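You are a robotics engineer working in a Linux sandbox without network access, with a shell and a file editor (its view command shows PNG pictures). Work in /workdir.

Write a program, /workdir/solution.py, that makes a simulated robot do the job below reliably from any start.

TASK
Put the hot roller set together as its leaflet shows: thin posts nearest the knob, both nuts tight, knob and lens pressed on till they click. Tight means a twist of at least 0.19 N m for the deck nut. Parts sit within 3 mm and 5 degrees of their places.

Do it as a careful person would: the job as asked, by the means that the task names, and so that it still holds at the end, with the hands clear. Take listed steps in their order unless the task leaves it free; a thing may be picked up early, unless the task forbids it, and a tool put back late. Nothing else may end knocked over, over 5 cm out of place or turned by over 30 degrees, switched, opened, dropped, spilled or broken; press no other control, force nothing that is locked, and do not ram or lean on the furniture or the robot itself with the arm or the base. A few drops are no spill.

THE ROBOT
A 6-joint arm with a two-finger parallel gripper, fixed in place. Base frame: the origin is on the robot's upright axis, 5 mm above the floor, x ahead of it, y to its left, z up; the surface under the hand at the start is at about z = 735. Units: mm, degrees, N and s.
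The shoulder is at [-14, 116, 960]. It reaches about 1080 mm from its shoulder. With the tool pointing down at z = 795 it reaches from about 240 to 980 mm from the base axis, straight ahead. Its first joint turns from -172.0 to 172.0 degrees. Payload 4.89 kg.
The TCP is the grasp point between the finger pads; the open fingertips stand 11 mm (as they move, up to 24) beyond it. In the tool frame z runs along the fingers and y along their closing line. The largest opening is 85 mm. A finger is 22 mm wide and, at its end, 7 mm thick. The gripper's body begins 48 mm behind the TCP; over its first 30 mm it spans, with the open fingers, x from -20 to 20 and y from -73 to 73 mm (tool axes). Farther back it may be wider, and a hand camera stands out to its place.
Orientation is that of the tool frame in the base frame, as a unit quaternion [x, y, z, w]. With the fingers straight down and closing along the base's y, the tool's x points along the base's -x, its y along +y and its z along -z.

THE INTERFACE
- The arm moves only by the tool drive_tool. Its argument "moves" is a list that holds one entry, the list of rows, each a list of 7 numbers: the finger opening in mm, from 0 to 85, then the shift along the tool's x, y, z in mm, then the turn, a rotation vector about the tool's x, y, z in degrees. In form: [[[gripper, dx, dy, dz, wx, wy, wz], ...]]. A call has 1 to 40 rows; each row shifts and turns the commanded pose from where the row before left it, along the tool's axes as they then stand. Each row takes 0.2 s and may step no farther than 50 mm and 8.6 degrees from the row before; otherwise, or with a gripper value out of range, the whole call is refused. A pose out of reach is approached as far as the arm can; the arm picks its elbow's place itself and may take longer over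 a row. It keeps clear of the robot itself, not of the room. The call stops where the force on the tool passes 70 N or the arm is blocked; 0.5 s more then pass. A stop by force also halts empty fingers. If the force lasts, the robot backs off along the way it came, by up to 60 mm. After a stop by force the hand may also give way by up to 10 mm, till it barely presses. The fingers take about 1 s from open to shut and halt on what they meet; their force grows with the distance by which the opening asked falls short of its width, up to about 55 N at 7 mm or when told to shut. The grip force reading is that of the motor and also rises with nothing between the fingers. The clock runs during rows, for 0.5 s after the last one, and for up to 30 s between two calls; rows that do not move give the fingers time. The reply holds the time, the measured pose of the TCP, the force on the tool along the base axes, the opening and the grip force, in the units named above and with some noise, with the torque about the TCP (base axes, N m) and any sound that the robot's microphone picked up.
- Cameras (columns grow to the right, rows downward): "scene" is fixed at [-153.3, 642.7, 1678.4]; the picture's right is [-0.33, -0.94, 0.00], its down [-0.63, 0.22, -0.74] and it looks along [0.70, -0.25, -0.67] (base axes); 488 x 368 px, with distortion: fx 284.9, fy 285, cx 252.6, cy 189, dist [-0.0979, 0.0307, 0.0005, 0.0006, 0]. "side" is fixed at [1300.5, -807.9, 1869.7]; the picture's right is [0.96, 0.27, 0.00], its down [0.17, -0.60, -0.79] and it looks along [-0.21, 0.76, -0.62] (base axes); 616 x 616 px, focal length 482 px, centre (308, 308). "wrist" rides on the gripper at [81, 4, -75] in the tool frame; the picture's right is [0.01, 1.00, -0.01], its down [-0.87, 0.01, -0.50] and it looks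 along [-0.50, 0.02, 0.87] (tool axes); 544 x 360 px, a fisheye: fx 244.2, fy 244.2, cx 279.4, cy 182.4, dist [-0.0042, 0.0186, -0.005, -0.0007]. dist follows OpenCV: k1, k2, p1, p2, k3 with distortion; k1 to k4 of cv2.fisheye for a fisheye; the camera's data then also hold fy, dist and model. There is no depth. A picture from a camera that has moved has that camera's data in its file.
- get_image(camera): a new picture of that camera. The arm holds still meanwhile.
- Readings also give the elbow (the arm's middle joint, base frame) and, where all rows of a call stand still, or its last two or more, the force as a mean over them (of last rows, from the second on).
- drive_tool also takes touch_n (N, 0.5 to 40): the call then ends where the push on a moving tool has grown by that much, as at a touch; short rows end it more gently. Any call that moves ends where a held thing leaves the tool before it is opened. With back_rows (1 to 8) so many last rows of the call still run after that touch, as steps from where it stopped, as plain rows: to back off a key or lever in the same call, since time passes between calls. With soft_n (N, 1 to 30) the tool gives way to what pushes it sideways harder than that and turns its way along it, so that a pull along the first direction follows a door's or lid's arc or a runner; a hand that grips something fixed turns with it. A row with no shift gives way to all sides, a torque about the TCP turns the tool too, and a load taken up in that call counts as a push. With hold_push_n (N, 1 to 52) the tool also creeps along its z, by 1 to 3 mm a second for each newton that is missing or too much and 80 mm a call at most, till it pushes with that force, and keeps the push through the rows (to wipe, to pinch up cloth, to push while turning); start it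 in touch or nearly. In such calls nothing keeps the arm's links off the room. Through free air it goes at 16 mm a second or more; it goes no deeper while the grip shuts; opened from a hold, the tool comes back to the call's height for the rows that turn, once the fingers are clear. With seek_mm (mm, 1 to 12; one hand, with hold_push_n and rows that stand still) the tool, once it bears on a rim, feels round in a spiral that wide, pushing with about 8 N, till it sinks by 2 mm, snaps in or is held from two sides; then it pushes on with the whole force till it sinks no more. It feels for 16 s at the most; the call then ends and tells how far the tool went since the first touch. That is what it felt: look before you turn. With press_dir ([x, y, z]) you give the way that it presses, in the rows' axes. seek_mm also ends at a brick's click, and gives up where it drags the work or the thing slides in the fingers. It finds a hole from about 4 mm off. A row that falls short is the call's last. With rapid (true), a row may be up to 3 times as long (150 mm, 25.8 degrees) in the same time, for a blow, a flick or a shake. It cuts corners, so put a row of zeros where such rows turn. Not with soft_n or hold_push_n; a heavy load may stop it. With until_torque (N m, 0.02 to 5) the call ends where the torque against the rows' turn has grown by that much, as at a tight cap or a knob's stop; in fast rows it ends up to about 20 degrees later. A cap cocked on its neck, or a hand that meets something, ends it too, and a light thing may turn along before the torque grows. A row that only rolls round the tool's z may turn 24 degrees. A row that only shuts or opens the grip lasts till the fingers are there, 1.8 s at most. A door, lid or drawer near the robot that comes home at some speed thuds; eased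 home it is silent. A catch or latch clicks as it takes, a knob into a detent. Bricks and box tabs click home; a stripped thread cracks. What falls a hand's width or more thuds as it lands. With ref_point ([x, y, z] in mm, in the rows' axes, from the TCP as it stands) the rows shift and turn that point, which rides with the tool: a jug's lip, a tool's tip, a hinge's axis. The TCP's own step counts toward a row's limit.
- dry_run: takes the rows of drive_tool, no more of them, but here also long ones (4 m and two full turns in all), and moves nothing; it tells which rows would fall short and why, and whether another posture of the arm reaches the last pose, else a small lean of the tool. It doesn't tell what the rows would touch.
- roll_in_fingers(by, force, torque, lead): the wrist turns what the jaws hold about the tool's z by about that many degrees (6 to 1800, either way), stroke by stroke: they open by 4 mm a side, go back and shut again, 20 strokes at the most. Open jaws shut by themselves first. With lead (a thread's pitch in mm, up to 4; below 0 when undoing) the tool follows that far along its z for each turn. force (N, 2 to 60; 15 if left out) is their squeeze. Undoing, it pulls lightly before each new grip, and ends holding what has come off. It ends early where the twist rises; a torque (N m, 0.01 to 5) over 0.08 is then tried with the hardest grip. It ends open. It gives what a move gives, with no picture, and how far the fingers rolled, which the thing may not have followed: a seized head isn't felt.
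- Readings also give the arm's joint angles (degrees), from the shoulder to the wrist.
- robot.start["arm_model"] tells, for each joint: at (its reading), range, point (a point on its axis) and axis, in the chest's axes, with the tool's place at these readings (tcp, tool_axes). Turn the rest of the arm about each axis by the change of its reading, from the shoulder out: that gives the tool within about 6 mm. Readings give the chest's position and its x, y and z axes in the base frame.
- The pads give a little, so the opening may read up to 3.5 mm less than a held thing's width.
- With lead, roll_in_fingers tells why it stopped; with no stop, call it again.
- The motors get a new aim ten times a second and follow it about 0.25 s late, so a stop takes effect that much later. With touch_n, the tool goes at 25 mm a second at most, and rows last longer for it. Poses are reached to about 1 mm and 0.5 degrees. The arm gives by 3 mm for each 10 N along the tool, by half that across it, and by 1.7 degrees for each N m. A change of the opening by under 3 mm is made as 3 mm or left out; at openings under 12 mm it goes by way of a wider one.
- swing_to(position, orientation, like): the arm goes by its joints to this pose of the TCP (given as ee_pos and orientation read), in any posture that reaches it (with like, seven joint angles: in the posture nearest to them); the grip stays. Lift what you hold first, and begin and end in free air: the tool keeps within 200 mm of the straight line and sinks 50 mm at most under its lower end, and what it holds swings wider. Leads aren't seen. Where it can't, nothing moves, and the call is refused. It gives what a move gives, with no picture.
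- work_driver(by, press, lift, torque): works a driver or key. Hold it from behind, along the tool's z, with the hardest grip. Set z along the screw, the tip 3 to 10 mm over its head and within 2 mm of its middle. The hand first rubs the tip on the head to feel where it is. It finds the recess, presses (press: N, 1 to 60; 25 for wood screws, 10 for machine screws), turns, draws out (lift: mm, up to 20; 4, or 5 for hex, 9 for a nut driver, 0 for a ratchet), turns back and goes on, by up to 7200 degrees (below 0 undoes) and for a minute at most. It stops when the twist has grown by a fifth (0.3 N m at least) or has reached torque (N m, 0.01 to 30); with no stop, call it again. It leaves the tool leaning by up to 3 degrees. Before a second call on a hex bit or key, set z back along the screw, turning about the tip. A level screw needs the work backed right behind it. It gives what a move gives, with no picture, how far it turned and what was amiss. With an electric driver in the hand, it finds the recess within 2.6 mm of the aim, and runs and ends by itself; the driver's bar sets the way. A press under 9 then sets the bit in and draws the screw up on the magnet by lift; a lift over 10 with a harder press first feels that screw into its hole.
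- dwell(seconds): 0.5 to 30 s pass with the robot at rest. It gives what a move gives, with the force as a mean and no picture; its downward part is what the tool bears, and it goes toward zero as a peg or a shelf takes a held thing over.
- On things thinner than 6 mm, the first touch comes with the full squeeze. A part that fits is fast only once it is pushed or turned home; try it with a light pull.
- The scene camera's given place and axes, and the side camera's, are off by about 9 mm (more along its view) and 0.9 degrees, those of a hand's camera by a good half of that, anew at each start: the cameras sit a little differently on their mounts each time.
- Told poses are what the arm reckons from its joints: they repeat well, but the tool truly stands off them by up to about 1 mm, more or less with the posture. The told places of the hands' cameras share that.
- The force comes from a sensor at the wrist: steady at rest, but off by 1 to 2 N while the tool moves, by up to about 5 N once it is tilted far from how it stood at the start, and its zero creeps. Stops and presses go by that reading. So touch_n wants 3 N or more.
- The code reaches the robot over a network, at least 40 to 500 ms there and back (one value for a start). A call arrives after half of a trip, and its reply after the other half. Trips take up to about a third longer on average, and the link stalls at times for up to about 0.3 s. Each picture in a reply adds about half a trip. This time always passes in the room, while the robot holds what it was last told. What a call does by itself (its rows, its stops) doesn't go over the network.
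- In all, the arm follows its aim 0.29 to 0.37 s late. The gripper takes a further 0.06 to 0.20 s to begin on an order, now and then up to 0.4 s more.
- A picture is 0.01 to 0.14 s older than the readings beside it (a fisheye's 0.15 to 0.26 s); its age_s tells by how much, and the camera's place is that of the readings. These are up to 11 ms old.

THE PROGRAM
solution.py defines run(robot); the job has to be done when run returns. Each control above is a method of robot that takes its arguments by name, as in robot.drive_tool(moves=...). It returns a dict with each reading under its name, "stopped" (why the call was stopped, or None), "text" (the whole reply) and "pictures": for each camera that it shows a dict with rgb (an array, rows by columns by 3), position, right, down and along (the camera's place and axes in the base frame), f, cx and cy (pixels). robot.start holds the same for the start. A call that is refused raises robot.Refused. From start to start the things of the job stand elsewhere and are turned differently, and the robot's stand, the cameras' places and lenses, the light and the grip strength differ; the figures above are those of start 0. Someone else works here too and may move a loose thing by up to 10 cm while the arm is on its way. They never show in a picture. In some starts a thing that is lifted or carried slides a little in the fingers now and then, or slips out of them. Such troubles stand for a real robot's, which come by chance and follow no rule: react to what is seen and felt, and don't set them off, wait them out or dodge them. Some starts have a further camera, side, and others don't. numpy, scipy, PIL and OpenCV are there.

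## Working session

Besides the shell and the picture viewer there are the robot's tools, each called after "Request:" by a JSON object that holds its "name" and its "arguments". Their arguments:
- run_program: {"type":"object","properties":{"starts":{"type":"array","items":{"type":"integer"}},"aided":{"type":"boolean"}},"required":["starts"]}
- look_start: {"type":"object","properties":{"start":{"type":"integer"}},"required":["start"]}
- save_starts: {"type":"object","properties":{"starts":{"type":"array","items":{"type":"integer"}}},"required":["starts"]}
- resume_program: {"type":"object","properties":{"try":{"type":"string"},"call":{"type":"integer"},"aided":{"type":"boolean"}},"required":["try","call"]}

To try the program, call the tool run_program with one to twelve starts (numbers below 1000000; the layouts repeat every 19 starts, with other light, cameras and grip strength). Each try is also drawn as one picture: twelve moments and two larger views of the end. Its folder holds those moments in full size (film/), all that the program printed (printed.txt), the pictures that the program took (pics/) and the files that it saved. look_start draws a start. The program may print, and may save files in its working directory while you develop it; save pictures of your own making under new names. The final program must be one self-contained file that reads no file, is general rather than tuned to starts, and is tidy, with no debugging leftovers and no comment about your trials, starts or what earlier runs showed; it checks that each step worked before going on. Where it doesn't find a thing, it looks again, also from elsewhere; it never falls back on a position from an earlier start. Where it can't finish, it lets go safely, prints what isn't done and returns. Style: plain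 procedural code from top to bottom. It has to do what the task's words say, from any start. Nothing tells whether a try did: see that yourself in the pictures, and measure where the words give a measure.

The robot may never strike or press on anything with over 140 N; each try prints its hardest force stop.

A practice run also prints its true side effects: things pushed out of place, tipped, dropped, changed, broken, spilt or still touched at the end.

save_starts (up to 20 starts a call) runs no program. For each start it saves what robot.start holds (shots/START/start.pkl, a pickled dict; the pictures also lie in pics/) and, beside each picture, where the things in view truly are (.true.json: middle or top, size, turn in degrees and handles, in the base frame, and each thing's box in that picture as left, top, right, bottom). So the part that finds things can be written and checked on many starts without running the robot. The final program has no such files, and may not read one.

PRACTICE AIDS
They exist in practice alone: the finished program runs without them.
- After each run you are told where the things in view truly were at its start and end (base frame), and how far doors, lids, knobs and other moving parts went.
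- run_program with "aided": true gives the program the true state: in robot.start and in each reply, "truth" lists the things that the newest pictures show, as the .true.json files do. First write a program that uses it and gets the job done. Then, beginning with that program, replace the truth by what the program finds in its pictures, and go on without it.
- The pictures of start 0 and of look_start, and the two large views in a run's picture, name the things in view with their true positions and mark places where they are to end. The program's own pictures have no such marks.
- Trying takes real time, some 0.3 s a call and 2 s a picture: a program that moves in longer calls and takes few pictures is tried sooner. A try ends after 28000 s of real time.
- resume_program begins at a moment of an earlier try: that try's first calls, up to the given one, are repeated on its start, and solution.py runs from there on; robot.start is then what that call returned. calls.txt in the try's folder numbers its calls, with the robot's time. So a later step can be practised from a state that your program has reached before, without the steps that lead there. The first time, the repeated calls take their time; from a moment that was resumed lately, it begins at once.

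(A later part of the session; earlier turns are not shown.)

```bash
cd /workdir && cat src/60_steps.py src/90_run.py
```

```text
# ------------------------------------------------------ the steps of the job

def over(seat, height):
    """The tool pose that holds the part that high over its seat."""
    return shifted(seat_pose(seat), UP * height) @ inv(S["in_hand"])


def standoff(seat):
    """How high the held part is over its seat."""
    return (inv(seat_pose(seat)) @ S["tool"] @ S["in_hand"])[2, 3]


def push(force, rows=4, **options):
    """Presses straight down with a force, then eases off again."""
    down = [round(float(v), 3) for v in -UP @ S["tool"][:3, :3]]
    if down[2] < 0.995:
        options["press_dir"] = down
    if not drive([S["tool"]] * rows, hold_push_n=force, **options)["stopped"]:
        drive([shifted(S["tool"], UP * GIVE * max(0.0, S["force"][2] - 1))])


def aim():
    """Measures the held part and the case in one picture."""
    pic = look()
    measure_held(pic)
    if not measure_case([pic]):
        find_case()


def set_in(seat, entry, rest):
    """Lowers the held part by touch from the height of its entry to where it should come to rest."""
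    part = S["held"]
    kind, entry, rest = part["kind"], entry * S["scale"], rest * S["scale"]
    slack = SLACK[kind]
    seat, cost = best_turn(part, S["in_hand"], S["width"], seat)
    if cost == np.inf:
        raise RuntimeError(f"this grip doesn't take the {kind} to its place")
    go(aloft(over(seat, entry + 22), moving_balls()[0]))
    aim()
    for tries_left in (2, 1, 0):
        go(over(seat, entry + 12))
        aim()
        if approach_cost(part, over(seat, rest)[None], [seat_pose(seat)], S["width"])[0] == np.inf:
            break
        go(over(seat, entry + 3))
        move(over(seat, rest - slack - 2), 0.08, touch_n=4)
        log("touch", standoff(seat) - rest)  #D
        if standoff(seat) > rest + slack - 0.5:
            push(7)
            log("pushed", standoff(seat) - rest)  #D
        if standoff(seat) > rest + slack:
            push(8, seek_mm=3)
            log("sought", standoff(seat) - rest)  #D
        if standoff(seat) < rest - slack - 1.3 and not S["clicked"]:
            break
        slides_home = kind in ROLLERS and standoff(seat) < (5 if tries_left else 30)
        if standoff(seat) < rest + slack or slides_home:
            part["pose"] = shifted(seat_pose(seat), UP * rest)
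            S["set in"].add(seat[:3])
            return let_go()
        move(shifted(S["tool"], UP * (entry + 8 - standoff(seat))), 0.4)
    raise RuntimeError(f"the {kind} did not go into its place")


def inspect(part, seat):
    """Measures a part at its seat from above; gives how high over it the part sits."""
    kind = part["kind"]
    set_grip(85)
    pic = look()
    measure_case([pic])
    screens = screens_for(part, part["pose"])
    starts = [shifted(seat_pose(seat), UP * height) @ flat_pose(0, 0, 0, yaw_of(part["pose"]) - yaw_of(S["case"]))
              for height in (0, 3, 6, 9)]
    T, sure = max((assess(kind, T, [pic], (0.7, 0.7, 3, 2, 2, 2), screens) for T in starts), key=lambda r: r[1])
    offset = (inv(seat_pose(seat)) @ T)[:3, 3]
    log("INSPECT", kind, round(sure, 2), offset, round(tilt_of(T), 1), off(kind, T))  #D
    if sure < 0.3 or np.hypot(*offset[:2]) > 3 or tilt_of(T) > 5:
        forget(part)
        raise RuntimeError(f"the {kind} doesn't sit in its place")
    part["pose"] = T
    return offset[2]


def spin(angle, step, **options):
    """Rolls the hand clockwise about its own axis, once the fingers have moved."""
    count = max(1, int(np.ceil(abs(angle) / step)))
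    return drive([S["tool"] @ flat_pose(0, 0, 0, angle * i / count) for i in range(count + 1)], **options)


def tighten(part, seat):
    """Runs a nut down its stud stroke by stroke and tightens it; tells whether it got tight."""
    width = holds("nut")[0][4] * S["scale"]
    around = lambda yaw: pose(seat_pose(seat)[:3, 3] + UP * (6 * S["scale"] + tip_depth(width)), hand_axes(yaw))
    yaws = solve_arm(around(0))[0][5] + np.arange(-165, 166, 5)
    room = clearance(np.array([around(yaw) for yaw in yaws]), hand_balls(width + 6), [part])
    _, last, first = max((min(room[a:b + 1].min(), 2.5) * 45 + yaws[b] - yaws[a] - abs(a + b - len(yaws)) / 10, a, b)
                         for a in range(len(yaws)) for b in range(a + 6, min(a + 31, len(yaws))))
    begin, stroke = around(yaws[first]), yaws[first] - yaws[last]
    height, torque = part["pose"][2, 3] - seat_pose(seat)[2, 3], 0.0
    log("arc", stroke, room[last:first + 1].min(), height)  #D
    S["grip"] = width + 8
    go(hover(begin))
    move(shifted(begin, 22 * UP))
    if move(begin, touch_n=6)["stopped"]:
        raise RuntimeError("the fingers met something at the nut")
    for _ in range(int(3800 / stroke)):
        free = move(begin)["moment"][2]
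        S["grip"] = width - 4
        stopped = spin(stroke, 14 if height > 1.8 else 7, until_torque=0.12)["stopped"]
        height -= THREAD_LEAD * stroke / 360
        if S["opening"] < width - 3.6:
            break
        torque = set_grip(0)["moment"][2] - free if stopped else 0.0
        for _ in range(12 if stopped else 0):
            if torque < TIGHT:
                torque = drive([S["tool"] @ flat_pose(0, 0, 0, 2.5)] * 2)["moment"][2] - free
        if torque >= TIGHT:
            break
        S["grip"] = width + 6
        spin(solve_arm(begin)[0][5] - solve_arm(S["tool"])[0][5], 22)
    log("TIGHT", torque, height)  #D
    let_go()
    return torque >= TIGHT


def press_home(part, seat):
    """Presses on a cap with the shut fingers, harder each time; tells whether it clicked."""
    top = seat_pose(seat)[:3, 3] + 2 * middle(part["kind"], np.eye(4))
    yaws = yaw_of(S["tool"]) + 180 + np.arange(0, 360, 15)
    tools = np.array([pose(top, hand_axes(yaw, lean)) @ pose((0, 0, -tip_depth(0))) for lean in (0, 8) for yaw in yaws])
    costs = approach_cost(part, tools, [part["pose"]] * len(tools), 0)
    goal = tools[(costs + np.abs(solve_arm(tools)[0][:, 5] - solve_arm(S["tool"])[0][5]) / 40).argmin()]
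    if costs.min() == np.inf:
        return False
    set_grip(0)
    go(shifted(goal, 15 * UP))
    move(shifted(goal, -2 * UP), 0.06, touch_n=4)
    for force in (20, 36, 52):
        if not S["clicked"]:
            push(force, 12)
    if not S["clicked"]:
        drive([shifted(S["tool"], -UP * GIVE * force) for force in (*range(8, 65, 8), 64, 64, 64, 32, 0)])
    move(hover(goal))
    return S["clicked"]


def at_seat(part, seat, rest):
    """Whether a part has been set in at a seat already, fastened or not."""
    if seat not in S["set in"]:
        return False
    local = inv(seat_pose(seat)) @ part["pose"]
    askew = 0 if is_round(part["kind"]) else abs(wrap(yaw_of(local), 360 if part["kind"] == "deck" else 90))
    proud = local[2, 3] - rest * S["scale"]
    return np.hypot(*local[:2, 3]) < 2.5 and proud < SLACK[part["kind"]] and max(tilt_of(local), askew) < 5


def do_step(kind, seat, entry, rest):
    """Brings a step forward: finds its part, sets it upright within reach, or puts it in and fastens it."""
    loose = [part for part in S["parts"] if part["kind"] == kind and part["seat"] is None]
    if not loose:
        return search_table()
    part = min(loose, key=lambda part: gap(part["pose"], seat_pose(seat)) + 1000 * part.get("out of reach", 0))
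    S["clicked"] = False
    if at_seat(part, seat, rest):
        go(best_view(middle(kind, part["pose"]), middle(kind, part["pose"]) + (0, 60, 220)))
    else:
        ways = ways_to_pick(part)
        direct = direct_way(part, ways, seat)
        way = direct or way_round(part, ways)
        if way is None:
            part["out of reach"] = part.get("out of reach", 0) + 1
            if make_room(part):
                return None
            raise RuntimeError(f"the fingers can't get at the {kind}")
        pick(part, way)
        if direct is None:
            return put_down()
        S["clicked"] = False
        set_in(seat, entry, rest)
    height = inspect(part, seat)
    if kind == "nut" or kind in CAPS and not S["clicked"]:
        if not (tighten(part, seat) if kind == "nut" else press_home(part, seat)):
            raise RuntimeError(f"the {kind} did not get fast")
        height = inspect(part, seat)
    if height > 2.5:
        raise RuntimeError(f"the {kind} is not all the way down")
    part["seat"] = seat


def open_steps():
    return [step for step in STEPS if not any(part["seat"] == step[1] and part["kind"] == step[0] for part in S["parts"])]


def free_hand():
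    """Sets down what the hand holds and lifts it clear."""
    if S["held"] is not None:
        move(aloft(S["tool"], moving_balls()[0]), 0.4)
        put_down()
    else:
        set_grip(S["opening"] + RELEASE * (S["grip"] < S["opening"] - 2))
    if aloft(S["tool"], hand_balls(S["opening"]))[2, 3] > S["tool"][2, 3] + 5:
        move(aloft(hover(S["tool"]), hand_balls(85)), 0.6)


def assemble():
    """Works through the leaflet's steps; after a mishap it frees the hand and looks at what has changed."""
    tries, mishap_at = {}, None
    while open_steps():
        step = open_steps()[0]
        tries[step] = tries.get(step, 0) + 1
        if tries[step] > TRIES:
            raise RuntimeError(f"gave up on the {step[0]}")
        try:
            if mishap_at is not None:
                free_hand()
                search_near(mishap_at)
                mishap_at = None
            do_step(*open_steps()[0])
        except (RuntimeError, S["robot"].Refused) as trouble:
            print(f"Looking again: {trouble}.")
            log("TROUBLE", trouble)  #D
            mishap_at = S["tool"][:3, 3]


def begin(robot):
    S.clear()
    S.update(robot=robot, mount_error=np.eye(4), scale=1.0, table=ROUGH_TABLE_Z, parts=[], held=None, grip=85.0,
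             clicked=False)
    S["set in"] = set()
    note(robot.start)
    read_arm_model(robot.start["arm_model"])
    picture(robot.start["pictures"]["wrist"], True)


def run(robot):
    begin(robot)
    for stage in ((survey, assemble), (free_hand,)):
        try:
            for action in stage:
                action()
        except (RuntimeError, robot.Refused) as trouble:
            print(f"Stopped: {trouble}.")
            log("STOPPED", trouble)  #D
    left = [step[0] for step in open_steps()]
    print("Not done: " + ", ".join(left) + "." if left else "The hot roller set is put together.")
    log("LEFT", left)  #D
```

```bash
cd /workdir && cat src/45_search.py src/40_survey.py
```

```text
# ------------------------------------------- finding what has moved or fallen

def parts_near(place, but=None):
    """The parts that may hide something at a place, as (kind, pose)."""
    return [(part["kind"], part["pose"]) for part in S["parts"] if part is not but and gap(part["pose"], place) < 250]


def screens_for(part, place):
    return parts_near(place, part) + [("case", S["case"])]


def in_sight(kind, T, pics, screens):
    """Whether the pictures show enough of a place to tell if the part is there."""
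    near = [pic for pic in pics if np.linalg.norm(camera_pose(pic)[:3, 3] - T[:3, 3]) < 520]
    seen, whole = (sum(len(outline(kind, T, pic, hiding)[0]) for pic in near) for hiding in (screens, ()))
    return seen > max(0.4 * whole, 15)


def relocate(part, pics):
    """Measures a loose part anew; tells whether it is still about where and how it was."""
    kind, T = part["kind"], part["pose"]
    screens = screens_for(part, T)
    if not in_sight(kind, T, pics, screens):
        return True
    upright = tilt_of(T) < 30
    freedom = on_table(kind) if upright else (3, 3, 0, 0, 0, 4)
    starts = [T, T @ end_for_end(kind)] if upright and kind in SMALL else [T]
    results = [assess(kind, snap(kind, start, pics, 4, 1, screens=screens), pics, freedom, screens,
                      about=pose(middle(kind, T))) for start in starts]
    T, sure = results[0]
    log("relocate", kind, round(sure, 2), round(results[-1][1], 2), untwist(inv(part["pose"]) @ T), off(kind, T)) if len(pics) == 1 or sure < 0.5 else None  #D
    if sure < max(0.3 if kind == "lid" else 0.42, results[-1][1] - 0.1):
        return False
    part["pose"] = T
    return True


def place_case(T):
    """Takes a new pose for the case and moves the parts that are in it along."""
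    for part in S["parts"]:
        if part["seat"] is not None:
            part["pose"] = T @ inv(S["case"]) @ part["pose"]
    S["case"] = T


def measure_case(pics):
    """Measures the case anew; tells whether it is still about where it was."""
    before, screens = S["case"], parts_near(S["case"])
    if sum(len(outline("case", before, pic, screens)[0]) for pic in pics) < 60:
        return True
    T, agreement = fit("case", before, pics, (0.5, 0.5, 0, 0, 0, 0.25), screens=screens, spans=(2, 1.5, 1))
    wanted = agreement + 0.12
    for shift in [(x, y, 0) for x in (0, -3, 3) for y in (0, -3, 3)] if agreement < 0.8 else []:
        other = fit("case", before @ pose(shift), pics, on_table("case"), screens=screens)
        if other[1] > max(wanted, agreement):
            T, agreement = other
    log("case", round(agreement, 2), untwist(inv(S["case"]) @ T), off("case", T)) if agreement < 0.6 or gap(T, S["case"]) > 1 else None  #D
    if agreement > 0.5:
        place_case(T)
    return agreement > 0.5


def find_case():
    """Looks for the case round its former place."""
    pics = look_round(S["case"][:3, 3], 340)
    screens = [(S["held"]["kind"], S["held"]["pose"])] if S["held"] else []
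    best = (0.4, None)
    for rough, _ in propose("case outline", pics, S["case"][:3, 3], 330, 2):
        rough = flat_pose(*rough[:3, 3], yaw_of(S["case"]) + wrap(yaw_of(rough) - yaw_of(S["case"]), 90))
        rough = rough @ flat_pose(0, 22 * S["scale"], 0)
        inside = [(part["kind"], rough @ inv(S["case"]) @ part["pose"]) for part in S["parts"] if part["seat"]]
        rough = snap("case", rough, pics, 16, 2, np.arange(-6, 6.1, 1), inside + screens)
        T, agreement = fit("case", rough, pics, on_table("case"), screens=inside + screens)
        log("find_case", agreement, off("case", T))  #D
        best = max(best, (agreement, T), key=lambda result: result[0])
    if best[1] is None:
        raise RuntimeError("the case was not found again")
    place_case(best[1])


def best_view(point, eye):
    """The handiest tool pose that puts the hand camera at a place and shows it a point, or None."""
    balls, skip = moving_balls()
    views = []
    for yaw in range(0, 360, 15):
        for lean in (-15, 0, 12, 25, 38, 50):
            axes = hand_axes(yaw, lean)
            x, y, z = (point - eye) @ axes
            down, aside = np.degrees(np.arctan2([-x, abs(y)], z))
            if -1 < down < 33 and aside < 35:
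                view = pose(eye - axes @ S["mount"][:3, 3], axes)
                effort = np.linalg.norm(solve_arm(view)[0][3:] - solve_arm(S["tool"])[0][3:])
                views.append((abs(down - 17) + aside / 2 + effort / 3, view))
    views = np.array([view for _, view in sorted(views, key=lambda entry: entry[0])]).reshape(-1, 4, 4)
    views = views[reachable(views) & (clearance(views, np.vstack([balls, hand_balls(85)]), skip) > 25)]
    return next((view for view in views if reachable(aloft(view, balls))), None)


def look_round(point, distance):
    """Up to four pictures of a place from different sides."""
    if S["held"] is None:
        S["grip"] = 85.0
    back, pics = bearing(S["shoulder"] - point), []
    for side, slant in ((90, 33), (0, 30), (-90, 33), (180, 30), (50, 48), (-50, 48), (0, 5), (25, 60), (-25, 60)):
        ray = turn(UP, back + side) @ turn((0, 1, 0), slant) @ UP
        for farther in (0, 45, 110):
            view = best_view(point, point + ray * (distance + farther)) if len(pics) < 4 else None
            if view is not None:
                go(view)
                pics.append(look())
                break
    return pics or [look()]


def unexplained(kind, pic):
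    """The part of a picture that shows the table, less the known things that look like this kind."""
    centre, size, yaw = S["outline"]
    foot, stretch = S["leaflet"]
    run, rise, _ = 294 * stretch * heading(LEAFLET_SLOPE)
    shapes = [apply(flat_pose(*centre, S["table"], yaw), corners(box(0, 0, size[0] / 2, size[1] / 2, 0, 0))),
              apply(foot, [(x * stretch, y, z) for x in np.linspace(-212, 212, 9)
                           for y, z in ((-4, 0), (run, rise), (2 * run, 0))])]
    for part in S["parts"]:
        pale = COLOURS[kind] in ("plain", "light", "grey") and (kind, part["kind"]) != ("nut", "deck")
        if pale or part["kind"] == kind:
            shapes += [apply(sized(part["pose"]), corners(solid)) for solid in SOLIDS[part["kind"]]]
    mask = np.zeros(pic["free"].shape, np.uint8)
    for points in shapes:
        cv2.fillConvexPoly(mask, cv2.convexHull(np.round(project(pic, points)).astype(np.int32)), int(points is shapes[0]))
    return cv2.erode(mask, np.ones((5, 5), np.uint8)) * pic["free"]


def likeness(kind, pics, centre, reach, step):
    """A grid in space, and how much its points have this kind's colour where nothing known stands."""
    heights = np.arange(0, 130, step) + (60 if kind == "lid" else 0)
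    grid = floor_grid(centre, reach, step)[:, :, None] + UP * heights[:, None]
    sums = 0.0
    for pic in pics:
        mask = unexplained(kind, pic)
        sums = sums + sample(np.dstack([mask * colour_map(pic, COLOURS[kind]), mask]), project(pic, grid))
    fill = (sums[..., 0] / (sums[..., 1] + 0.6)) ** 2
    likely = grid[fill > 0.1]
    fill[fill > 0.1] *= (room_at(likely, clutter=False) > 0) & (table_margin(likely) > -15)
    return grid, fill


def core(kind):
    """Points just inside a part, where it shows its own colour."""
    solids = SOLIDS[kind][:1] if kind in ROLLERS else SOLIDS[kind][1:] if kind == "lid" else SOLIDS[kind]
    shells = [corners(solid) for solid in solids if solid[0] != "hole"]
    return np.vstack([shell + share * (shell.mean(0) - shell) for shell in shells for share in (0.1, 0.4)])


def clues(kind, pics, centre, reach):
    """Places where a missing part may lie, the likeliest first."""
    grid, fill = likeness(kind, pics, centre, reach, 5)
    size = np.ptp(core(kind), axis=0).max()
    soft = gaussian_filter(fill, np.array([1, 1, 0]) * np.sqrt(size) / 5 + (0, 0, 0.7), mode="constant")
    places = peaks(soft.max(2), max(size, 50) / 5, 0.12, 3)
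    log("clues", kind, [(grid[at][soft[at].argmax()].round(), round(float(soft[at].max()), 2)) for at in places])  #D
    return [grid[at][soft[at].argmax()] for at in places]


def guesses(kind, pics, spot):
    """Poses of any attitude near a place that fill the part with its colour, as (pose, fill), best first."""
    points = core(kind) * S["scale"]
    points = points[::len(points) // 150 * 2 + 1]
    centre, size = points.mean(0), np.ptp(points, axis=0).max()
    step = np.clip(size / 30, 1.5, 4)
    grid, fill = likeness(kind, pics, spot, size + 30, step)
    fill = 0.7 * fill + 0.3 * gaussian_filter(fill, 3, mode="constant")

    def score(places, turns):
        cells = (np.einsum("kij,nj->kni", turns.as_matrix(), points - centre) + places[:, None] - grid[0, 0, 0]) / step
        return map_coordinates(fill, [cells[..., 1], cells[..., 0], cells[..., 2]], order=1).mean(1)

    random, count = np.random.default_rng(0), 300
    chance = fill.ravel().astype(float) ** 4 + 1e-12
    places = grid.reshape(-1, 3)[random.choice(fill.size, count, p=chance / chance.sum())]
    turns = Rotation.from_quat(random.normal(size=(count, 4)))
    best = score(places, turns)
    for spread in np.geomspace(1, 0.04, 250):
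        new_places = places + random.normal(size=(count, 3)) * spread * size / 6
        new_turns = Rotation.from_rotvec(random.normal(size=(count, 3)) * spread / 2) * turns
        new = score(new_places, new_turns)
        better = (new > best)[:, None]
        places, best = np.where(better, new_places, places), np.maximum(new, best)
        turns = Rotation.from_quat(np.where(better, new_turns.as_quat(), turns.as_quat()))
    return [(pose(places[i], turns[i].as_matrix()) @ pose(-centre), best[i]) for i in np.argsort(-best)]


def identify(kind, pics, spot):
    """The pose, in any attitude, of a part near a place, and how sure that is."""
    found = guesses(kind, pics, spot)
    starts = []
    for T, _ in found:
        if len(starts) < 6 and all(np.abs(untwist(inv(T) @ other)[:5]).max() > 8 for other in starts):
            starts.append(T)
    centre, own = middle(kind, starts[0]), middle(kind, np.eye(4))
    if kind in SMALL:
        starts += [pose(centre, tipped(yaw, tilt)) @ pose(-own)
                   for tilt, step in ((0, 360), (40, 60), (90, 30), (140, 60), (180, 360)) for yaw in range(0, 360, step)]
    elif kind == "lid":
        knob = core(kind).mean(0) * S["scale"]
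        starts = [pose(apply(starts[0], knob), turn(heading(side), tilt) @ turn(UP, yaw)) @ pose(-knob)
                  for side, tilt in ((0, 0), (0, 11), (90, 11), (180, 11), (270, 11)) for yaw in range(0, 90, 13)]
    elif kind == "deck":
        level = [T if tilt_of(T) < 90 else T @ pose((0, 0, 8), turn((1, 0, 0), 180)) for T in starts[:3]]
        starts = [T @ flat_pose(0, 0, 0, yaw) for T in level for yaw in (0, 180)]
    screens = screens_for(None, starts[0])
    freedom = (5, 5, 5, 15, 15, 0 if is_round(kind) else 15)
    spans = (4, 3, 3, 2, 1.5, 1) if kind in SMALL else (9, 7, 5, 4, 3, 2, 1.5, 1)
    fitted = lambda T: assess(kind, T, pics, freedom, screens, about=T @ pose(own), spans=spans)
    merit = lambda result: result[1] - min(np.abs(tilt_of(result[0]) - RESTING_TILTS).min() / 150, 0.1)
    results = sorted(map(fitted, starts), key=merit, reverse=True)
    if kind in SMALL:
        results += [fitted(T @ end_for_end(kind)) for T, _ in results[:3]]
    T, sure = max(results, key=merit)
    log("identify", kind, "fill", found[0][1], "sure", sure, "tilt", tilt_of(T), "low", apply(sized(T), hull(kind))[:, 2].min() - S["table"], middle(kind, T), off(kind, T), sorted({(round(r[1], 2), int(tilt_of(r[0]) / 10 + 0.5) * 10) for r in results})[::-1][:5])  #D
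    return unspun(T) if is_round(kind) else T, sure * min(1.0, 3 * found[0][1])


def track_down(kind, pics, centre, reach):
    """Looks closely at the places where a missing part may lie, till it is found."""
    for spot in clues(kind, pics, centre, reach):
        if missing(kind) and room_at(spot[None], clutter=False)[0] > 0:
            close = look_round(spot, 175 if is_round(kind) else 260)
            kinds = [other for other in HEATERS if missing(other)] if kind in HEATERS else [kind]
            which, T, sure = max(((other, *identify(other, close, spot)) for other in kinds), key=lambda f: f[2])
            if sure > 0.4 and not any(part["kind"] == which and overlap(which, T, part) for part in S["parts"]):
                remember(which, T)


def review(pics, centre, reach):
    """Brings the case and the list of parts up to date with new pictures."""
    if not measure_case(best_views(pics, S["case"], 3)):
        find_case()
    covered = any(part["kind"] == "deck" and part["seat"] for part in S["parts"]) or missing("deck")
    for part in S["parts"]:
        if part["seat"] is None or part["kind"] in HEATERS and not covered:
            if not relocate(part, best_views(pics, part["pose"], 3)):
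                forget(part)
    take_stock([kind for kind in COUNTS if kind not in SMALL], pics, centre, reach)
    for kind in ("deck", "lid", *HEATERS, *ROLLERS, *SMALL):
        if missing(kind):
            track_down(kind, pics, centre, reach)


def search_near(point):
    spot = np.r_[point[:2], S["table"]]
    review(look_round(spot, 340), spot, 350)


def search_table():
    S["grip"] = 85.0
    centre = np.r_[S["outline"][0], S["table"]]
    review(sweep(bearing(centre - S["shoulder"]), MORE_STATIONS), centre, np.hypot(*S["outline"][1]) / 2)


# --------------------------------------------------------------- surveying

def sweep(ahead, stations):
    """Pictures from high above the table, from (radius, angle) stations round the robot's axis."""
    side = 1 if wrap(bearing(S["tool"][:3, 3] - S["shoulder"]) - ahead) > 0 else -1
    height = S["table"] + 335
    if "clutter" not in S:
        go(shifted(S["tool"], UP * max(0.0, height - S["tool"][2, 3])))
    pics = []
    for radius, angle in stations:
        spot = S["shoulder"] + radius * heading(ahead + side * angle)
        go(pose((*spot[:2], height), hand_axes(ahead + side * angle)))
        pics.append(look())
    return pics


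def view_pose(point, yaw, lean, distance):
    """The tool pose from which the hand camera sees a point at that distance, clear of the fingers."""
    axes = hand_axes(yaw, lean)
    return pose(point - axes @ (S["mount"][:3, 3] + distance * unit((-0.3, 0, 0.95))), axes)


def case_bearing(start):
    """In which direction the fixed cameras see the purple case."""
    pics = [picture(data, False) for name, data in start["pictures"].items() if name != "wrist"]
    grid = floor_grid(S["shoulder"], 950, 8) + 25 * UP
    total = 0.0
    for pic in pics:
        r, g, b = np.moveaxis(cv2.GaussianBlur(pic["rgb"].astype(np.float32), (0, 0), 0.8), -1, 0)
        total = total + sample(ramp((np.minimum(r, b) - g) / (r + g + b + 30), 0.04, 0.08), project(pic, grid))
    score = cv2.blur(total, (27, 27)) * (grid[..., 0] > 0)
    spot = grid.reshape(-1, 3)[score.argmax()] if score.max() > 0.15 else S["tool"][:3, 3]
    return bearing(spot - S["shoulder"])


def survey():
    """Finds the case, the leaflet, the table and the loose parts, and calibrates the hand camera."""
    ahead = case_bearing(S["robot"].start)
    pics = []
    for offset in (0, 50, -50):
        pics += sweep(np.clip(ahead + offset, -100, 100), FIRST_STATIONS)
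        learn_colours(pics)
        rough = rough_case(pics)
        if rough is not None:
            break
    else:
        raise RuntimeError("the case was not found")
    calibrate(rough, best_views(pics, rough, 4))
    ahead, close = bearing(rough[:3, 3] - S["shoulder"]), []
    centre = apply(sized(S["case"]), (0, -22, 25)) - 20 * heading(ahead)
    S["leaflet"], S["clutter"] = find_leaflet(pics), cKDTree([(0, 0, 0)])
    for yaw, lean in ((0, 28), (70, -15), (140, 10), (-20, -22), (-95, 15)):
        views = np.array([view_pose(centre, ahead + yaw, lean * share, 215) for share in (1, 0.6, 0.2)])
        views = views[reachable(views) & (clearance(views, hand_balls(85)) > 25)]
        if len(views):
            go(aloft(views[0], hand_balls(85)))
            close.append(look())
    agreement = calibrate(rough, close + best_views(pics, rough, 3))
    log("calibrated", len(close), agreement, S["scale"], S["table"], untwist(S["mount_error"]), off("case", S["case"]))  #D
    if agreement < 0.45:
        raise RuntimeError("the case could not be measured")
    S["calibrated"] = True
    S["parts"] = []
    map_room(pics + close)


def map_room(pics):
    """Finds the leaflet, the table and the parts; whatever else stands on the table is clutter."""
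    S["leaflet"] = find_leaflet(pics)
    if S["leaflet"] is None:
        raise RuntimeError("the leaflet was not found")
    tops = map_table(pics)
    take_stock(COUNTS, pics, S["case"][:3, 3], 680)
    feet = tops * (1, 1, 0) + UP * (S["table"] + 5)
    other = (leaflet_distance(feet) > 25) & (table_margin(feet) > 25) & (tops[:, 2] > S["table"] + 10)
    for part in [dict(kind="case", pose=S["case"])] + S["parts"]:
        other &= solid_distance(part["kind"], part["pose"], feet) > 25
    columns = [(x, y, z) for x, y, top in tops[other] for z in np.arange(top, S["table"], -12)]
    S["clutter"] = cKDTree(np.array(columns + [(0, 0, 0)]))
```

```bash
cd /workdir && cat src/50_handle.py src/35_motion.py
```

```text
# ------------------------------------------------------- picking and placing

def holds(kind):
    """Where a part may be held: (x, y, height of the fingertips, least height, width, cost)."""
    if kind == "deck":
        return ([(x, 0, 7, 5.5, 56, 0) for x in (-27, 27)]
                + [(x, y, 7, 5.5, 56 if y == 0 else 4, 6 + abs(x) / 10 + abs(y) / 10)
                   for x in (-64, -27, 27, 64) for y in (-26, 0, 26) if (abs(x), y) != (27, 0)])
    if kind in HEATERS:
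        return [(x, 0, 32, 15, 2 * HEATERS[kind], abs(x) / 3) for x in ROW]
    if kind in ROLLERS:
        return [(0, 0, 32, 0, 2 * ROLLERS[kind][0], 0)]
    return [{"nut": (0, 0, 4, 2, 27, 0), "lens": (0, 0, 3, 2, 15.6, 0), "knob": (0, 0, 3.5, 2, 25.6, 0),
             "lid": (0, 0, 72, 68, 28.4, 0)}[kind]]


def grips(kind, tilted):
    """Ways to hold a part, as (tool pose in the part's frame, width, cost)."""
    scale, top, found = S["scale"], 2 * middle(kind, np.eye(4))[2], []
    leans = (0, 8, 16, 24, 35, 45) + (55, 70, 90, 110, 125, 135, 145, 180) * tilted
    rise = 12 if kind in HEATERS or kind in ROLLERS else 0
    for x, y, height, least, width, cost in holds(kind):
        width *= scale
        for lean in {side * lean for lean in leans for side in (-1, 1)}:
            along, across, _ = np.abs(heading(lean))
            reach = np.sign(lean) * min(8 * across, (10 if kind in HEATERS else width / 2) - 2 - 11 * along)
            level = max(height * scale + rise * across, least * scale + 11 * across)
            if kind in SMALL and tilted:
                level = top / 2 if abs(lean) == 90 else level if abs(lean) < 90 else top - 2 - 11 * across
                level -= 3 * (kind == "lens" and abs(lean) < 90 and across > 0.5)
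            for yaw in range(0, 360, 180 if kind == "deck" else 15):
                axes = hand_axes(yaw, lean)
                tip = np.array([x * scale, y * scale, level]) + heading(yaw) * reach * (tilted and across > 0.5)
                askew = 4 * abs(heading(yaw)[0]) if kind in HEATERS else 0.0
                found.append((pose(tip - axes[:, 2] * tip_depth(width), axes), width, cost + askew))
        if is_round(kind) and tilted:
            for yaw in (90, -90):
                axes = turn((0, 1, 0), -90) @ hand_axes(yaw)
                found.append((pose((5 - tip_depth(top), 0, top / 2), axes), top, 15))
    found = [(tool, width, cost) for tool, width, cost in found for balls in [hand_balls(width + 6)]
             if (solid_distance(kind, np.eye(4), apply(tool, balls[:, :3])) > balls[:, 3]).all()]
    return found + [(end_for_end(kind) @ tool, width, cost) for tool, width, cost in found if kind in ROLLERS]


def seat_pose(seat):
    """A place in the case, given as (x, y, z) at nominal size and perhaps a yaw, in the base frame."""
    return S["case"] @ flat_pose(*np.array(seat[:3]) * S["scale"], *seat[3:])


def approach_cost(part, tools, places, opening):
    """How awkward it is to come to these tool poses and leave them; infinite where it can't be done."""
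    balls, edge = hand_balls(opening), hull(part["kind"])
    leans = np.degrees(np.arccos(np.clip(-tools[:, 2, 2], -1, 1)))
    roll = np.abs(solve_arm(tools)[0][:, 5])
    lowest = np.array([apply(tool, fingertips(opening - 6))[:, 2].min() for tool in tools])
    cost = np.full(len(tools), np.inf)
    for i in np.flatnonzero(reachable(tools) & (leans < 58) & (roll < 166) & (lowest > S["table"] + 1)):
        carried = np.c_[apply(sized(inv(tools[i]) @ places[i]), edge), np.ones(len(edge))]
        ends = np.array([aloft(tools[i], carried), hover(tools[i])])
        if reachable(ends).all():
            way = [tools[i]] + [tools[i] + t * (end - tools[i]) for end in ends for t in (0.08, 0.2, 0.4, 0.7, 1)]
            room = clearance(np.array(way), balls, [part]).min()
            if room > 0.5:
                cost[i] = 40 / (min(room, 14) + 1) + roll[i] / 90 + leans[i] / 6 + 1.5 * (leans[i] > 4)
    return cost


def ways_to_pick(part):
    """The grips that the arm can reach, best first, as (cost, tool pose in the part's frame, width, opening).

    Where it is cramped, the fingers open less and stand a little aside.
    """
    T = part["pose"]
    found = [(T @ tool, width, cost) for tool, width, cost in grips(part["kind"], bool(tilt_of(T) > 30))]
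    level = min(abs(tool[2, 1]) for tool, _, _ in found) + 0.15
    ways = []
    for tool, width, cost in found:
        if abs(tool[2, 1]) < level and tool[2, 2] < -0.5:
            lift = np.clip(S["table"] + 1.8 - apply(tool, fingertips(width))[:, 2].min(), 0, 3)
            for spare, aside, extra in ((13, 0, 0), (6, 0, 7), (6, 5, 12), (6, -5, 12)):
                near = shifted(tool, lift * UP + aside * unit(np.cross(tool[:3, 1], UP)))
                total = cost + extra + approach_cost(part, near[None], [T], width + spare)[0]
                if total < np.inf:
                    ways.append((total, inv(T) @ near, width, width + spare))
                    break
    return sorted(ways, key=lambda way: way[0])


def right_way_up(kind, in_hand):
    """A roller's ends are alike: the one nearer to the hand counts as its top."""
    return in_hand @ end_for_end(kind) if kind in ROLLERS and in_hand[2, 2] > 0.1 else in_hand


def best_turn(part, in_hand, width, seat):
    """The seat with the yaw that suits a grip best, and its cost."""
    kind = part["kind"]
    yaws = np.arange(0, 360, 15 if is_round(kind) else {"deck": 360, "lid": 90}.get(kind, 180))
    places = np.array([seat_pose((*seat[:3], yaw)) for yaw in yaws])
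    costs = approach_cost(part, places @ inv(in_hand), places, width + RELEASE)
    return (*seat[:3], yaws[costs.argmin()]), costs.min()


def direct_way(part, ways, seat):
    """The best grip that takes a part straight to its seat, or None."""
    kind, best = part["kind"], (np.inf, None)
    for way in ways:
        cost, tool, width, _ = way
        in_hand = right_way_up(kind, inv(tool))
        off_middle = np.linalg.norm(apply(tool, (0, 0, tip_depth(width)))[:2])
        if cost + 2.6 < best[0] and 180 - tilt_of(in_hand) < (17 if kind == "deck" else 25) and off_middle < 33:
            best = min(best, (cost + best_turn(part, in_hand, width, seat)[1], way), key=lambda entry: entry[0])
    log("plan", kind, len(ways), best[0], best[1] and (180 - tilt_of(best[1][1]), best[1][3] - best[1][2]))  #D
    return best[1]


def free_spots(part):
    """Roomy places on the table near a part, within easy reach."""
    grid = floor_grid(S["shoulder"], 860, 20)
    radius = np.linalg.norm((grid - S["shoulder"])[..., :2], axis=-1)
    room = np.minimum(room_at(grid + 3 * UP, [part]), table_margin(grid))
    score = (200 + np.minimum(room, 110 if is_round(part["kind"]) else 150) - np.maximum(abs(radius - 600) - 150, 0) / 2
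             - np.linalg.norm((grid - part["pose"][:3, 3])[..., :2], axis=-1) / 12)
    return [grid[at] for at in peaks(score * (room > 35) * (radius > 330) * (radius < 860), 3, 0, 6)]


def rest_leans(kind, in_hand):
    """Leans of the hand at which the held part could rest on the table, with its tilt then."""
    found = []
    for quarter in (0, 90, 180, 270):
        lean = wrap(np.degrees(np.arctan2(in_hand[0, 2], in_hand[2, 2])) + quarter) if abs(in_hand[1, 2]) < 0.7 else 0
        tilt = round(tilt_of(pose(axes=hand_axes(0, lean)) @ in_hand) / 90) * 90
        for short in (0,) if abs(lean) < 30 else (0, 7, 20) if kind in SMALL else (0, 7):
            if abs(lean) - short < 58 and (tilt == 0 or kind not in ("deck", "lid")):
                found.append((tilt + short, lean - np.copysign(short, lean)))
    return sorted(set(found))


def best_rest(part, in_hand, width, lean, spots):
    """The best tool pose that sets the held part on the table with the hand at this lean, or None.

    A part on its side is laid across the arm, as it can then be stood up from either end.
    """
    kind = part["kind"]
    edge = part_balls(kind, in_hand)[:, :3]
    best = (np.inf, None)
    for rank, spot in enumerate(spots):
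        for yaw in range(0, 360, 20):
            tool = pose(axes=hand_axes(yaw, lean))
            lowest = min(apply(tool, edge)[:, 2].min() - 0.4, apply(tool, fingertips(width))[:, 2].min() - 1.8)
            tool = shifted(tool, spot - (*middle(kind, tool @ in_hand)[:2], lowest))
            feet = apply(tool, edge) * (1, 1, 0) + UP * (S["table"] + 3)
            room = np.minimum(room_at(feet, [part]), table_margin(feet) + 15).min()
            if room > 18 and rank < best[0]:
                end_on = abs((tool @ in_hand)[:3, 2] @ unit((spot - S["shoulder"]) * (1, 1, 0)))
                cost = approach_cost(part, tool[None], [tool @ in_hand], width + RELEASE)[0]
                best = min(best, (cost + rank + 200 / room + 8 * end_on, tool), key=lambda entry: entry[0])
    return best[1]


def way_round(part, ways):
    """The grip that sets a part down nearest to upright on a free spot, or None."""
    spots, tried = free_spots(part), set()
    options = [(way[0] + tilt / 2, lean, in_hand, way) for way in ways
               for in_hand in [right_way_up(part["kind"], inv(way[1]))] for tilt, lean in rest_leans(part["kind"], in_hand)]
    for cost, lean, in_hand, way in sorted(options, key=lambda option: option[0]):
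        if round(lean) not in tried and best_rest(part, in_hand, way[2], lean, spots) is not None:
            log("way round", part["kind"], cost, "pick lean", 180 - tilt_of(part["pose"] @ way[1]), "put lean", lean, way[2:])  #D
            return way
        tried.add(round(lean))
    return None


def measure_held(pic):
    """Measures how the part sits in the fingers, where it may have slid or swung; tells how sure that is."""
    part, tool = S["held"], pic["tool"]
    kind, before = part["kind"], pic["tool"] @ S["in_hand"]
    pads = tool @ pose((0, 0, tip_depth(S["width"]) - 8))
    starts = []
    for swing in np.arange(-20, 21, 4 if is_round(kind) else 2):
        slid = [pads @ pose((x, 0, z), turn((0, 1, 0), swing)) @ inv(pads) @ before
                for z in range(-6, 15) for x in range(-8, 9)]
        score = edge_match(kind, slid, [pic])
        starts.append((score.max(), slid[score.argmax()]))
    starts = [before] + [T for _, T in sorted(starts, key=lambda start: -start[0])[:3]]
    results = [assess(kind, T, [pic], (2, 0.7, 2, 0.3, 3, 2), about=pads, spans=(4, 3, 2, 1.5, 1)) for T in starts]
    change = lambda T: np.abs(untwist(inv(pads) @ T @ inv(before) @ pads)[:5]).sum()
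    T, sure = max(results, key=lambda result: result[1] - min(change(result[0]) / 100, 0.1))
    log("held", kind, round(sure, 2), untwist(inv(pads) @ T @ inv(before) @ pads), "tilt", round(tilt_of(T), 2), off(kind, T), round(results[0][1], 2))  #D
    if sure > 0.25:
        S["in_hand"] = inv(tool) @ T
    part["pose"] = tool @ S["in_hand"]
    return sure


def pick(part, way):
    """Looks whether the part is still there, grips it and lifts it."""
    kind, (_, tool, width, opening) = part["kind"], way
    S["grip"] = 85.0
    go(hover(part["pose"] @ tool))
    if not relocate(part, [look()]):
        forget(part)
        raise RuntimeError(f"the {kind} is not where it was")
    S["grip"], goal = opening, part["pose"] @ tool
    move(goal @ pose((0, 0, -45)))
    feel(goal, 6)
    if np.linalg.norm(S["tool"][:3, 3] - goal[:3, 3]) > 4:
        raise RuntimeError(f"the fingers met something at the {kind}")
    set_grip(0)
    log("gripped", S["opening"], width, untwist(inv(goal) @ S["tool"]))  #D
    if not max(width - 3.7, 0.8) < S["opening"] < width + 2.5:
        forget(part)
        raise RuntimeError(f"the fingers missed the {kind}")
    S.update(held=part, width=width, in_hand=right_way_up(kind, inv(S["tool"]) @ part["pose"]), taken_at=S["tool"])
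    move(aloft(shifted(S["tool"], 10 * UP), moving_balls()[0]), 0.6)
    if measure_held(look()) < 0.25:
        raise RuntimeError(f"the {kind} sits badly in the fingers")


def let_go():
    """Opens the fingers a little and draws the hand back."""
    S["held"] = None
    set_grip(S["opening"] + RELEASE)
    move(hover(S["tool"]), 0.6)


def settled(kind, T):
    """The pose in which a part comes to rest on the table when it is let go just over it."""
    lowest = min(apply(sized(T), hull(kind)), key=lambda point: point[2])
    T = pose(lowest, turn(np.cross(T[:3, 2], UP), wrap(tilt_of(T), 90))) @ shifted(T, -lowest)
    T = shifted(T, UP * (S["table"] - apply(sized(T), hull(kind))[:, 2].min()))
    return unspun(T) if is_round(kind) else T


def lower(goal):
    """Lowers the held part onto the table and lets go of it."""
    part = S["held"]
    go(aloft(goal, moving_balls()[0]))
    move(shifted(goal, 25 * UP), 0.6)
    feel(goal, 4)
    log("lowered", part["kind"], S["tool"][2, 3] - goal[2, 3], "tilt", tilt_of(S["tool"] @ S["in_hand"]))  #D
    part["pose"] = settled(part["kind"], S["tool"] @ S["in_hand"])
    let_go()


def put_down():
    """Sets the held part on a free spot, as near to upright as the grip allows; else where it was taken."""
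    part = S["held"]
    spots = free_spots(part)
    rests = (best_rest(part, S["in_hand"], S["width"], lean, spots) for _, lean in rest_leans(part["kind"], S["in_hand"]))
    lower(next((tool for tool in rests if tool is not None), S["taken_at"]))


def make_room(part):
    """Sets aside a loose part that stands in the way of another; tells whether there was one."""
    near = [other for other in S["parts"] if other is not part and other["seat"] is None
            and solid_distance(other["kind"], other["pose"], middle(part["kind"], part["pose"])) < 90]
    for other in sorted(near, key=lambda other: gap(other["pose"], part["pose"])):
        way = way_round(other, ways_to_pick(other))
        if way is not None:
            pick(other, way)
            put_down()
            return True
    return False


# ------------------------------------------------------------------ moving

def note(reply):
    """Keeps the readings of a reply."""
    S["tool"] = pose(reply["ee_pos"], Rotation.from_quat(reply["orientation"]).as_matrix())
    S["opening"] = reply["opening"]
    S["force"] = np.array(reply.get("mean force", reply["contact_force"]))
    S["clicked"] |= any(sound in str(reply.get("heard")) for sound in ("snap", "click"))
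    return reply


def drive(path, **options):
    """Drives the tool through poses, one row each, and gives the last reply."""
    rows = [[round(float(v), 4) for v in (S["grip"], *untwist(inv(A) @ B))] for A, B in zip([S["tool"], *path], path)]
    for first in range(0, len(rows), 40):
        reply = note(S["robot"].drive_tool(moves=[rows[first:first + 40]], **options))
        if reply["stopped"]:
            break
    part = S["held"]
    if part is not None and ("left the tool" in str(reply["stopped"]) or S["opening"] < 0.8):
        note(S["robot"].drive_tool(moves=[[[0.0] * 7] * 5]))
        if S["opening"] < 0.8:
            S["held"] = None
            forget(part)
        raise RuntimeError(f"the {part['kind']} slipped")
    return reply


def set_grip(opening):
    S["grip"] = float(np.clip(opening, 0, 85))
    return drive([S["tool"]] * 3)


def look():
    """A picture from the hand camera."""
    return picture(S["robot"].get_image(camera="wrist")["pictures"]["wrist"], True)


def line(A, B, pace=1.0):
    """Rows from A to B that begin and end gently; the hand turns the way round that the wrist allows."""
    change = B[:3, :3] @ A[:3, :3].T
    short = np.degrees(np.arctan2(change[1, 0] - change[0, 1], change[0, 0] + change[1, 1]))
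    paths = []
    for spin in (short, short - np.copysign(360, short)):
        rest = Rotation.from_matrix(A[:3, :3].T @ turn(UP, -spin) @ B[:3, :3]).as_rotvec()
        length = max(np.linalg.norm(B[:3, 3] - A[:3, 3]) / 48, (abs(spin) + np.degrees(np.linalg.norm(rest))) / 8.4)
        steps = np.array([0.25])
        while steps.sum() * pace < length:
            count = np.arange(len(steps) + 1)
            steps = np.minimum(0.25 + 0.4 * np.minimum(count, count[::-1]), 1)
        paths.append([pose(A[:3, 3] + t * (B[:3, 3] - A[:3, 3]),
                           turn(UP, t * spin) @ A[:3, :3] @ Rotation.from_rotvec(t * rest).as_matrix())
                      for t in np.cumsum(steps) / steps.sum()])
        roll = solve_arm(np.array([A] + paths[-1]))[0][:, 5]
        if np.abs(np.diff(roll)).max() < 180:
            return paths[-1]
    return paths[0]


def part_balls(kind, in_hand):
    """Small balls in the tool frame along the edges of a held part."""
    points = apply(sized(in_hand), hull(kind))
    return np.c_[points, np.ones(len(points))]


def room_at(points, skip=(), clutter=True):
    """How far points are from the things on the table; exact up to about 90 mm."""
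    room = leaflet_distance(points) - 6
    for part in [dict(kind="case", pose=S["case"])] + S["parts"]:
        if not any(part is other for other in skip):
            size = np.hypot(*SOLIDS[part["kind"]][0][3:5]) + 130
            near = np.linalg.norm(points - middle(part["kind"], part["pose"]), axis=-1) < size
            room[near] = np.minimum(room[near], solid_distance(part["kind"], part["pose"], points[near]))
    low = (points[..., 2] < S["table"] + 340) & clutter
    room[low] = np.minimum(room[low], S["clutter"].query(points[low], distance_upper_bound=130)[0] - 6)
    return room


def clearance(tools, balls, skip=()):
    """For each tool pose, how far balls in the tool frame and the wrist stay from all things."""
    points = np.einsum("kij,nj->kni", tools[:, :3, :3], balls[:, :3]) + tools[:, None, :3, 3]
    room = np.minimum(room_at(points, skip), points[..., 2] - S["table"] + np.where(balls[:, 3] < 6, 4, -4))
    joints = solve_arm(tools)[1][:, 1:]
    wrist = np.minimum(leaflet_distance(joints), joints[..., 2] - S["table"] - 55).min(1) - 75
    return np.minimum((room - balls[:, 3]).min(1), wrist)


def moving_balls():
    """The hand with what it holds, and the parts to leave out of a clearance."""
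    balls = hand_balls(S["opening"])
    if S["held"] is None:
        return balls, ()
    return np.vstack([balls, part_balls(S["held"]["kind"], S["in_hand"])]), (S["held"],)


def aloft(T, balls):
    """A tool pose raised until the balls pass over everything but the leaflet."""
    lowest = (apply(T, balls[:, :3])[:, 2] - balls[:, 3]).min()
    return shifted(T, UP * max(0.0, S["table"] + TRAVEL_HEIGHT * S["scale"] - lowest))


def route(goal):
    """A clear path to a pose: straight if that will do, else higher up or nearer to the robot."""
    start = S["tool"]
    if "clutter" not in S:
        return line(start, goal)
    balls, skip = moving_balls()
    wanted = min(20.0, clearance(np.array([start, goal]), balls, skip).min() - 2)

    def drawn_in(T, distance, rise):
        out = (T[:3, 3] - S["shoulder"]) * (1, 1, 0)
        return shifted(aloft(T, balls), UP * rise - unit(out) * min(distance, np.linalg.norm(out) - 430))

    best = (-np.inf, None)
    detours = [(0, 0), (80, 0), (60, 80), (160, 0), (160, 100), (280, 40), (120, 220), (400, 150)]
    for stops in [[]] + [[drawn_in(T, *detour) for T in (start, goal)] for detour in detours]:
        stops = [start] + ([aloft(start, balls), *stops, aloft(goal, balls)] if stops else []) + [goal]
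        path = [T for A, B in zip(stops, stops[1:]) if not np.allclose(A, B) for T in line(A, B)] or [goal]
        fine = np.array([T for A, B in zip([start] + path, path) for T in ((2 * A + B) / 3, (A + 2 * B) / 3, B)])
        room = clearance(fine, balls, skip).min()
        if reachable(np.array(path[1:] + [goal])).all() and room > best[0]:
            best = (room, path)
            if room >= wanted:
                break
    if best[0] < min(wanted, 2.0):
        raise RuntimeError("no clear way for the arm")
    return best[1]


def go(goal):
    """Moves through free air to a pose."""
    if drive(route(goal) + [goal])["stopped"]:
        raise RuntimeError("the arm was stopped on its way")


def move(goal, pace=1.0, **options):
    """Moves straight to a nearby pose."""
    return drive(line(S["tool"], goal, pace) + [goal], **options)


def feel(goal, force):
    """Moves straight to a nearby pose, the last bit very slowly; a touch ends the move."""
    near = shifted(goal, 4 * unit(S["tool"][:3, 3] - goal[:3, 3]))
    return drive(line(S["tool"], near) + line(near, goal, 0.025) + [goal], touch_n=force)


def hover(tool):
    """A tool pose drawn back along the fingers, far enough to look at what was between them."""
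    return tool @ pose((0, 0, -max(aloft(tool, hand_balls(30))[2, 3] - tool[2, 3], 60)))
```

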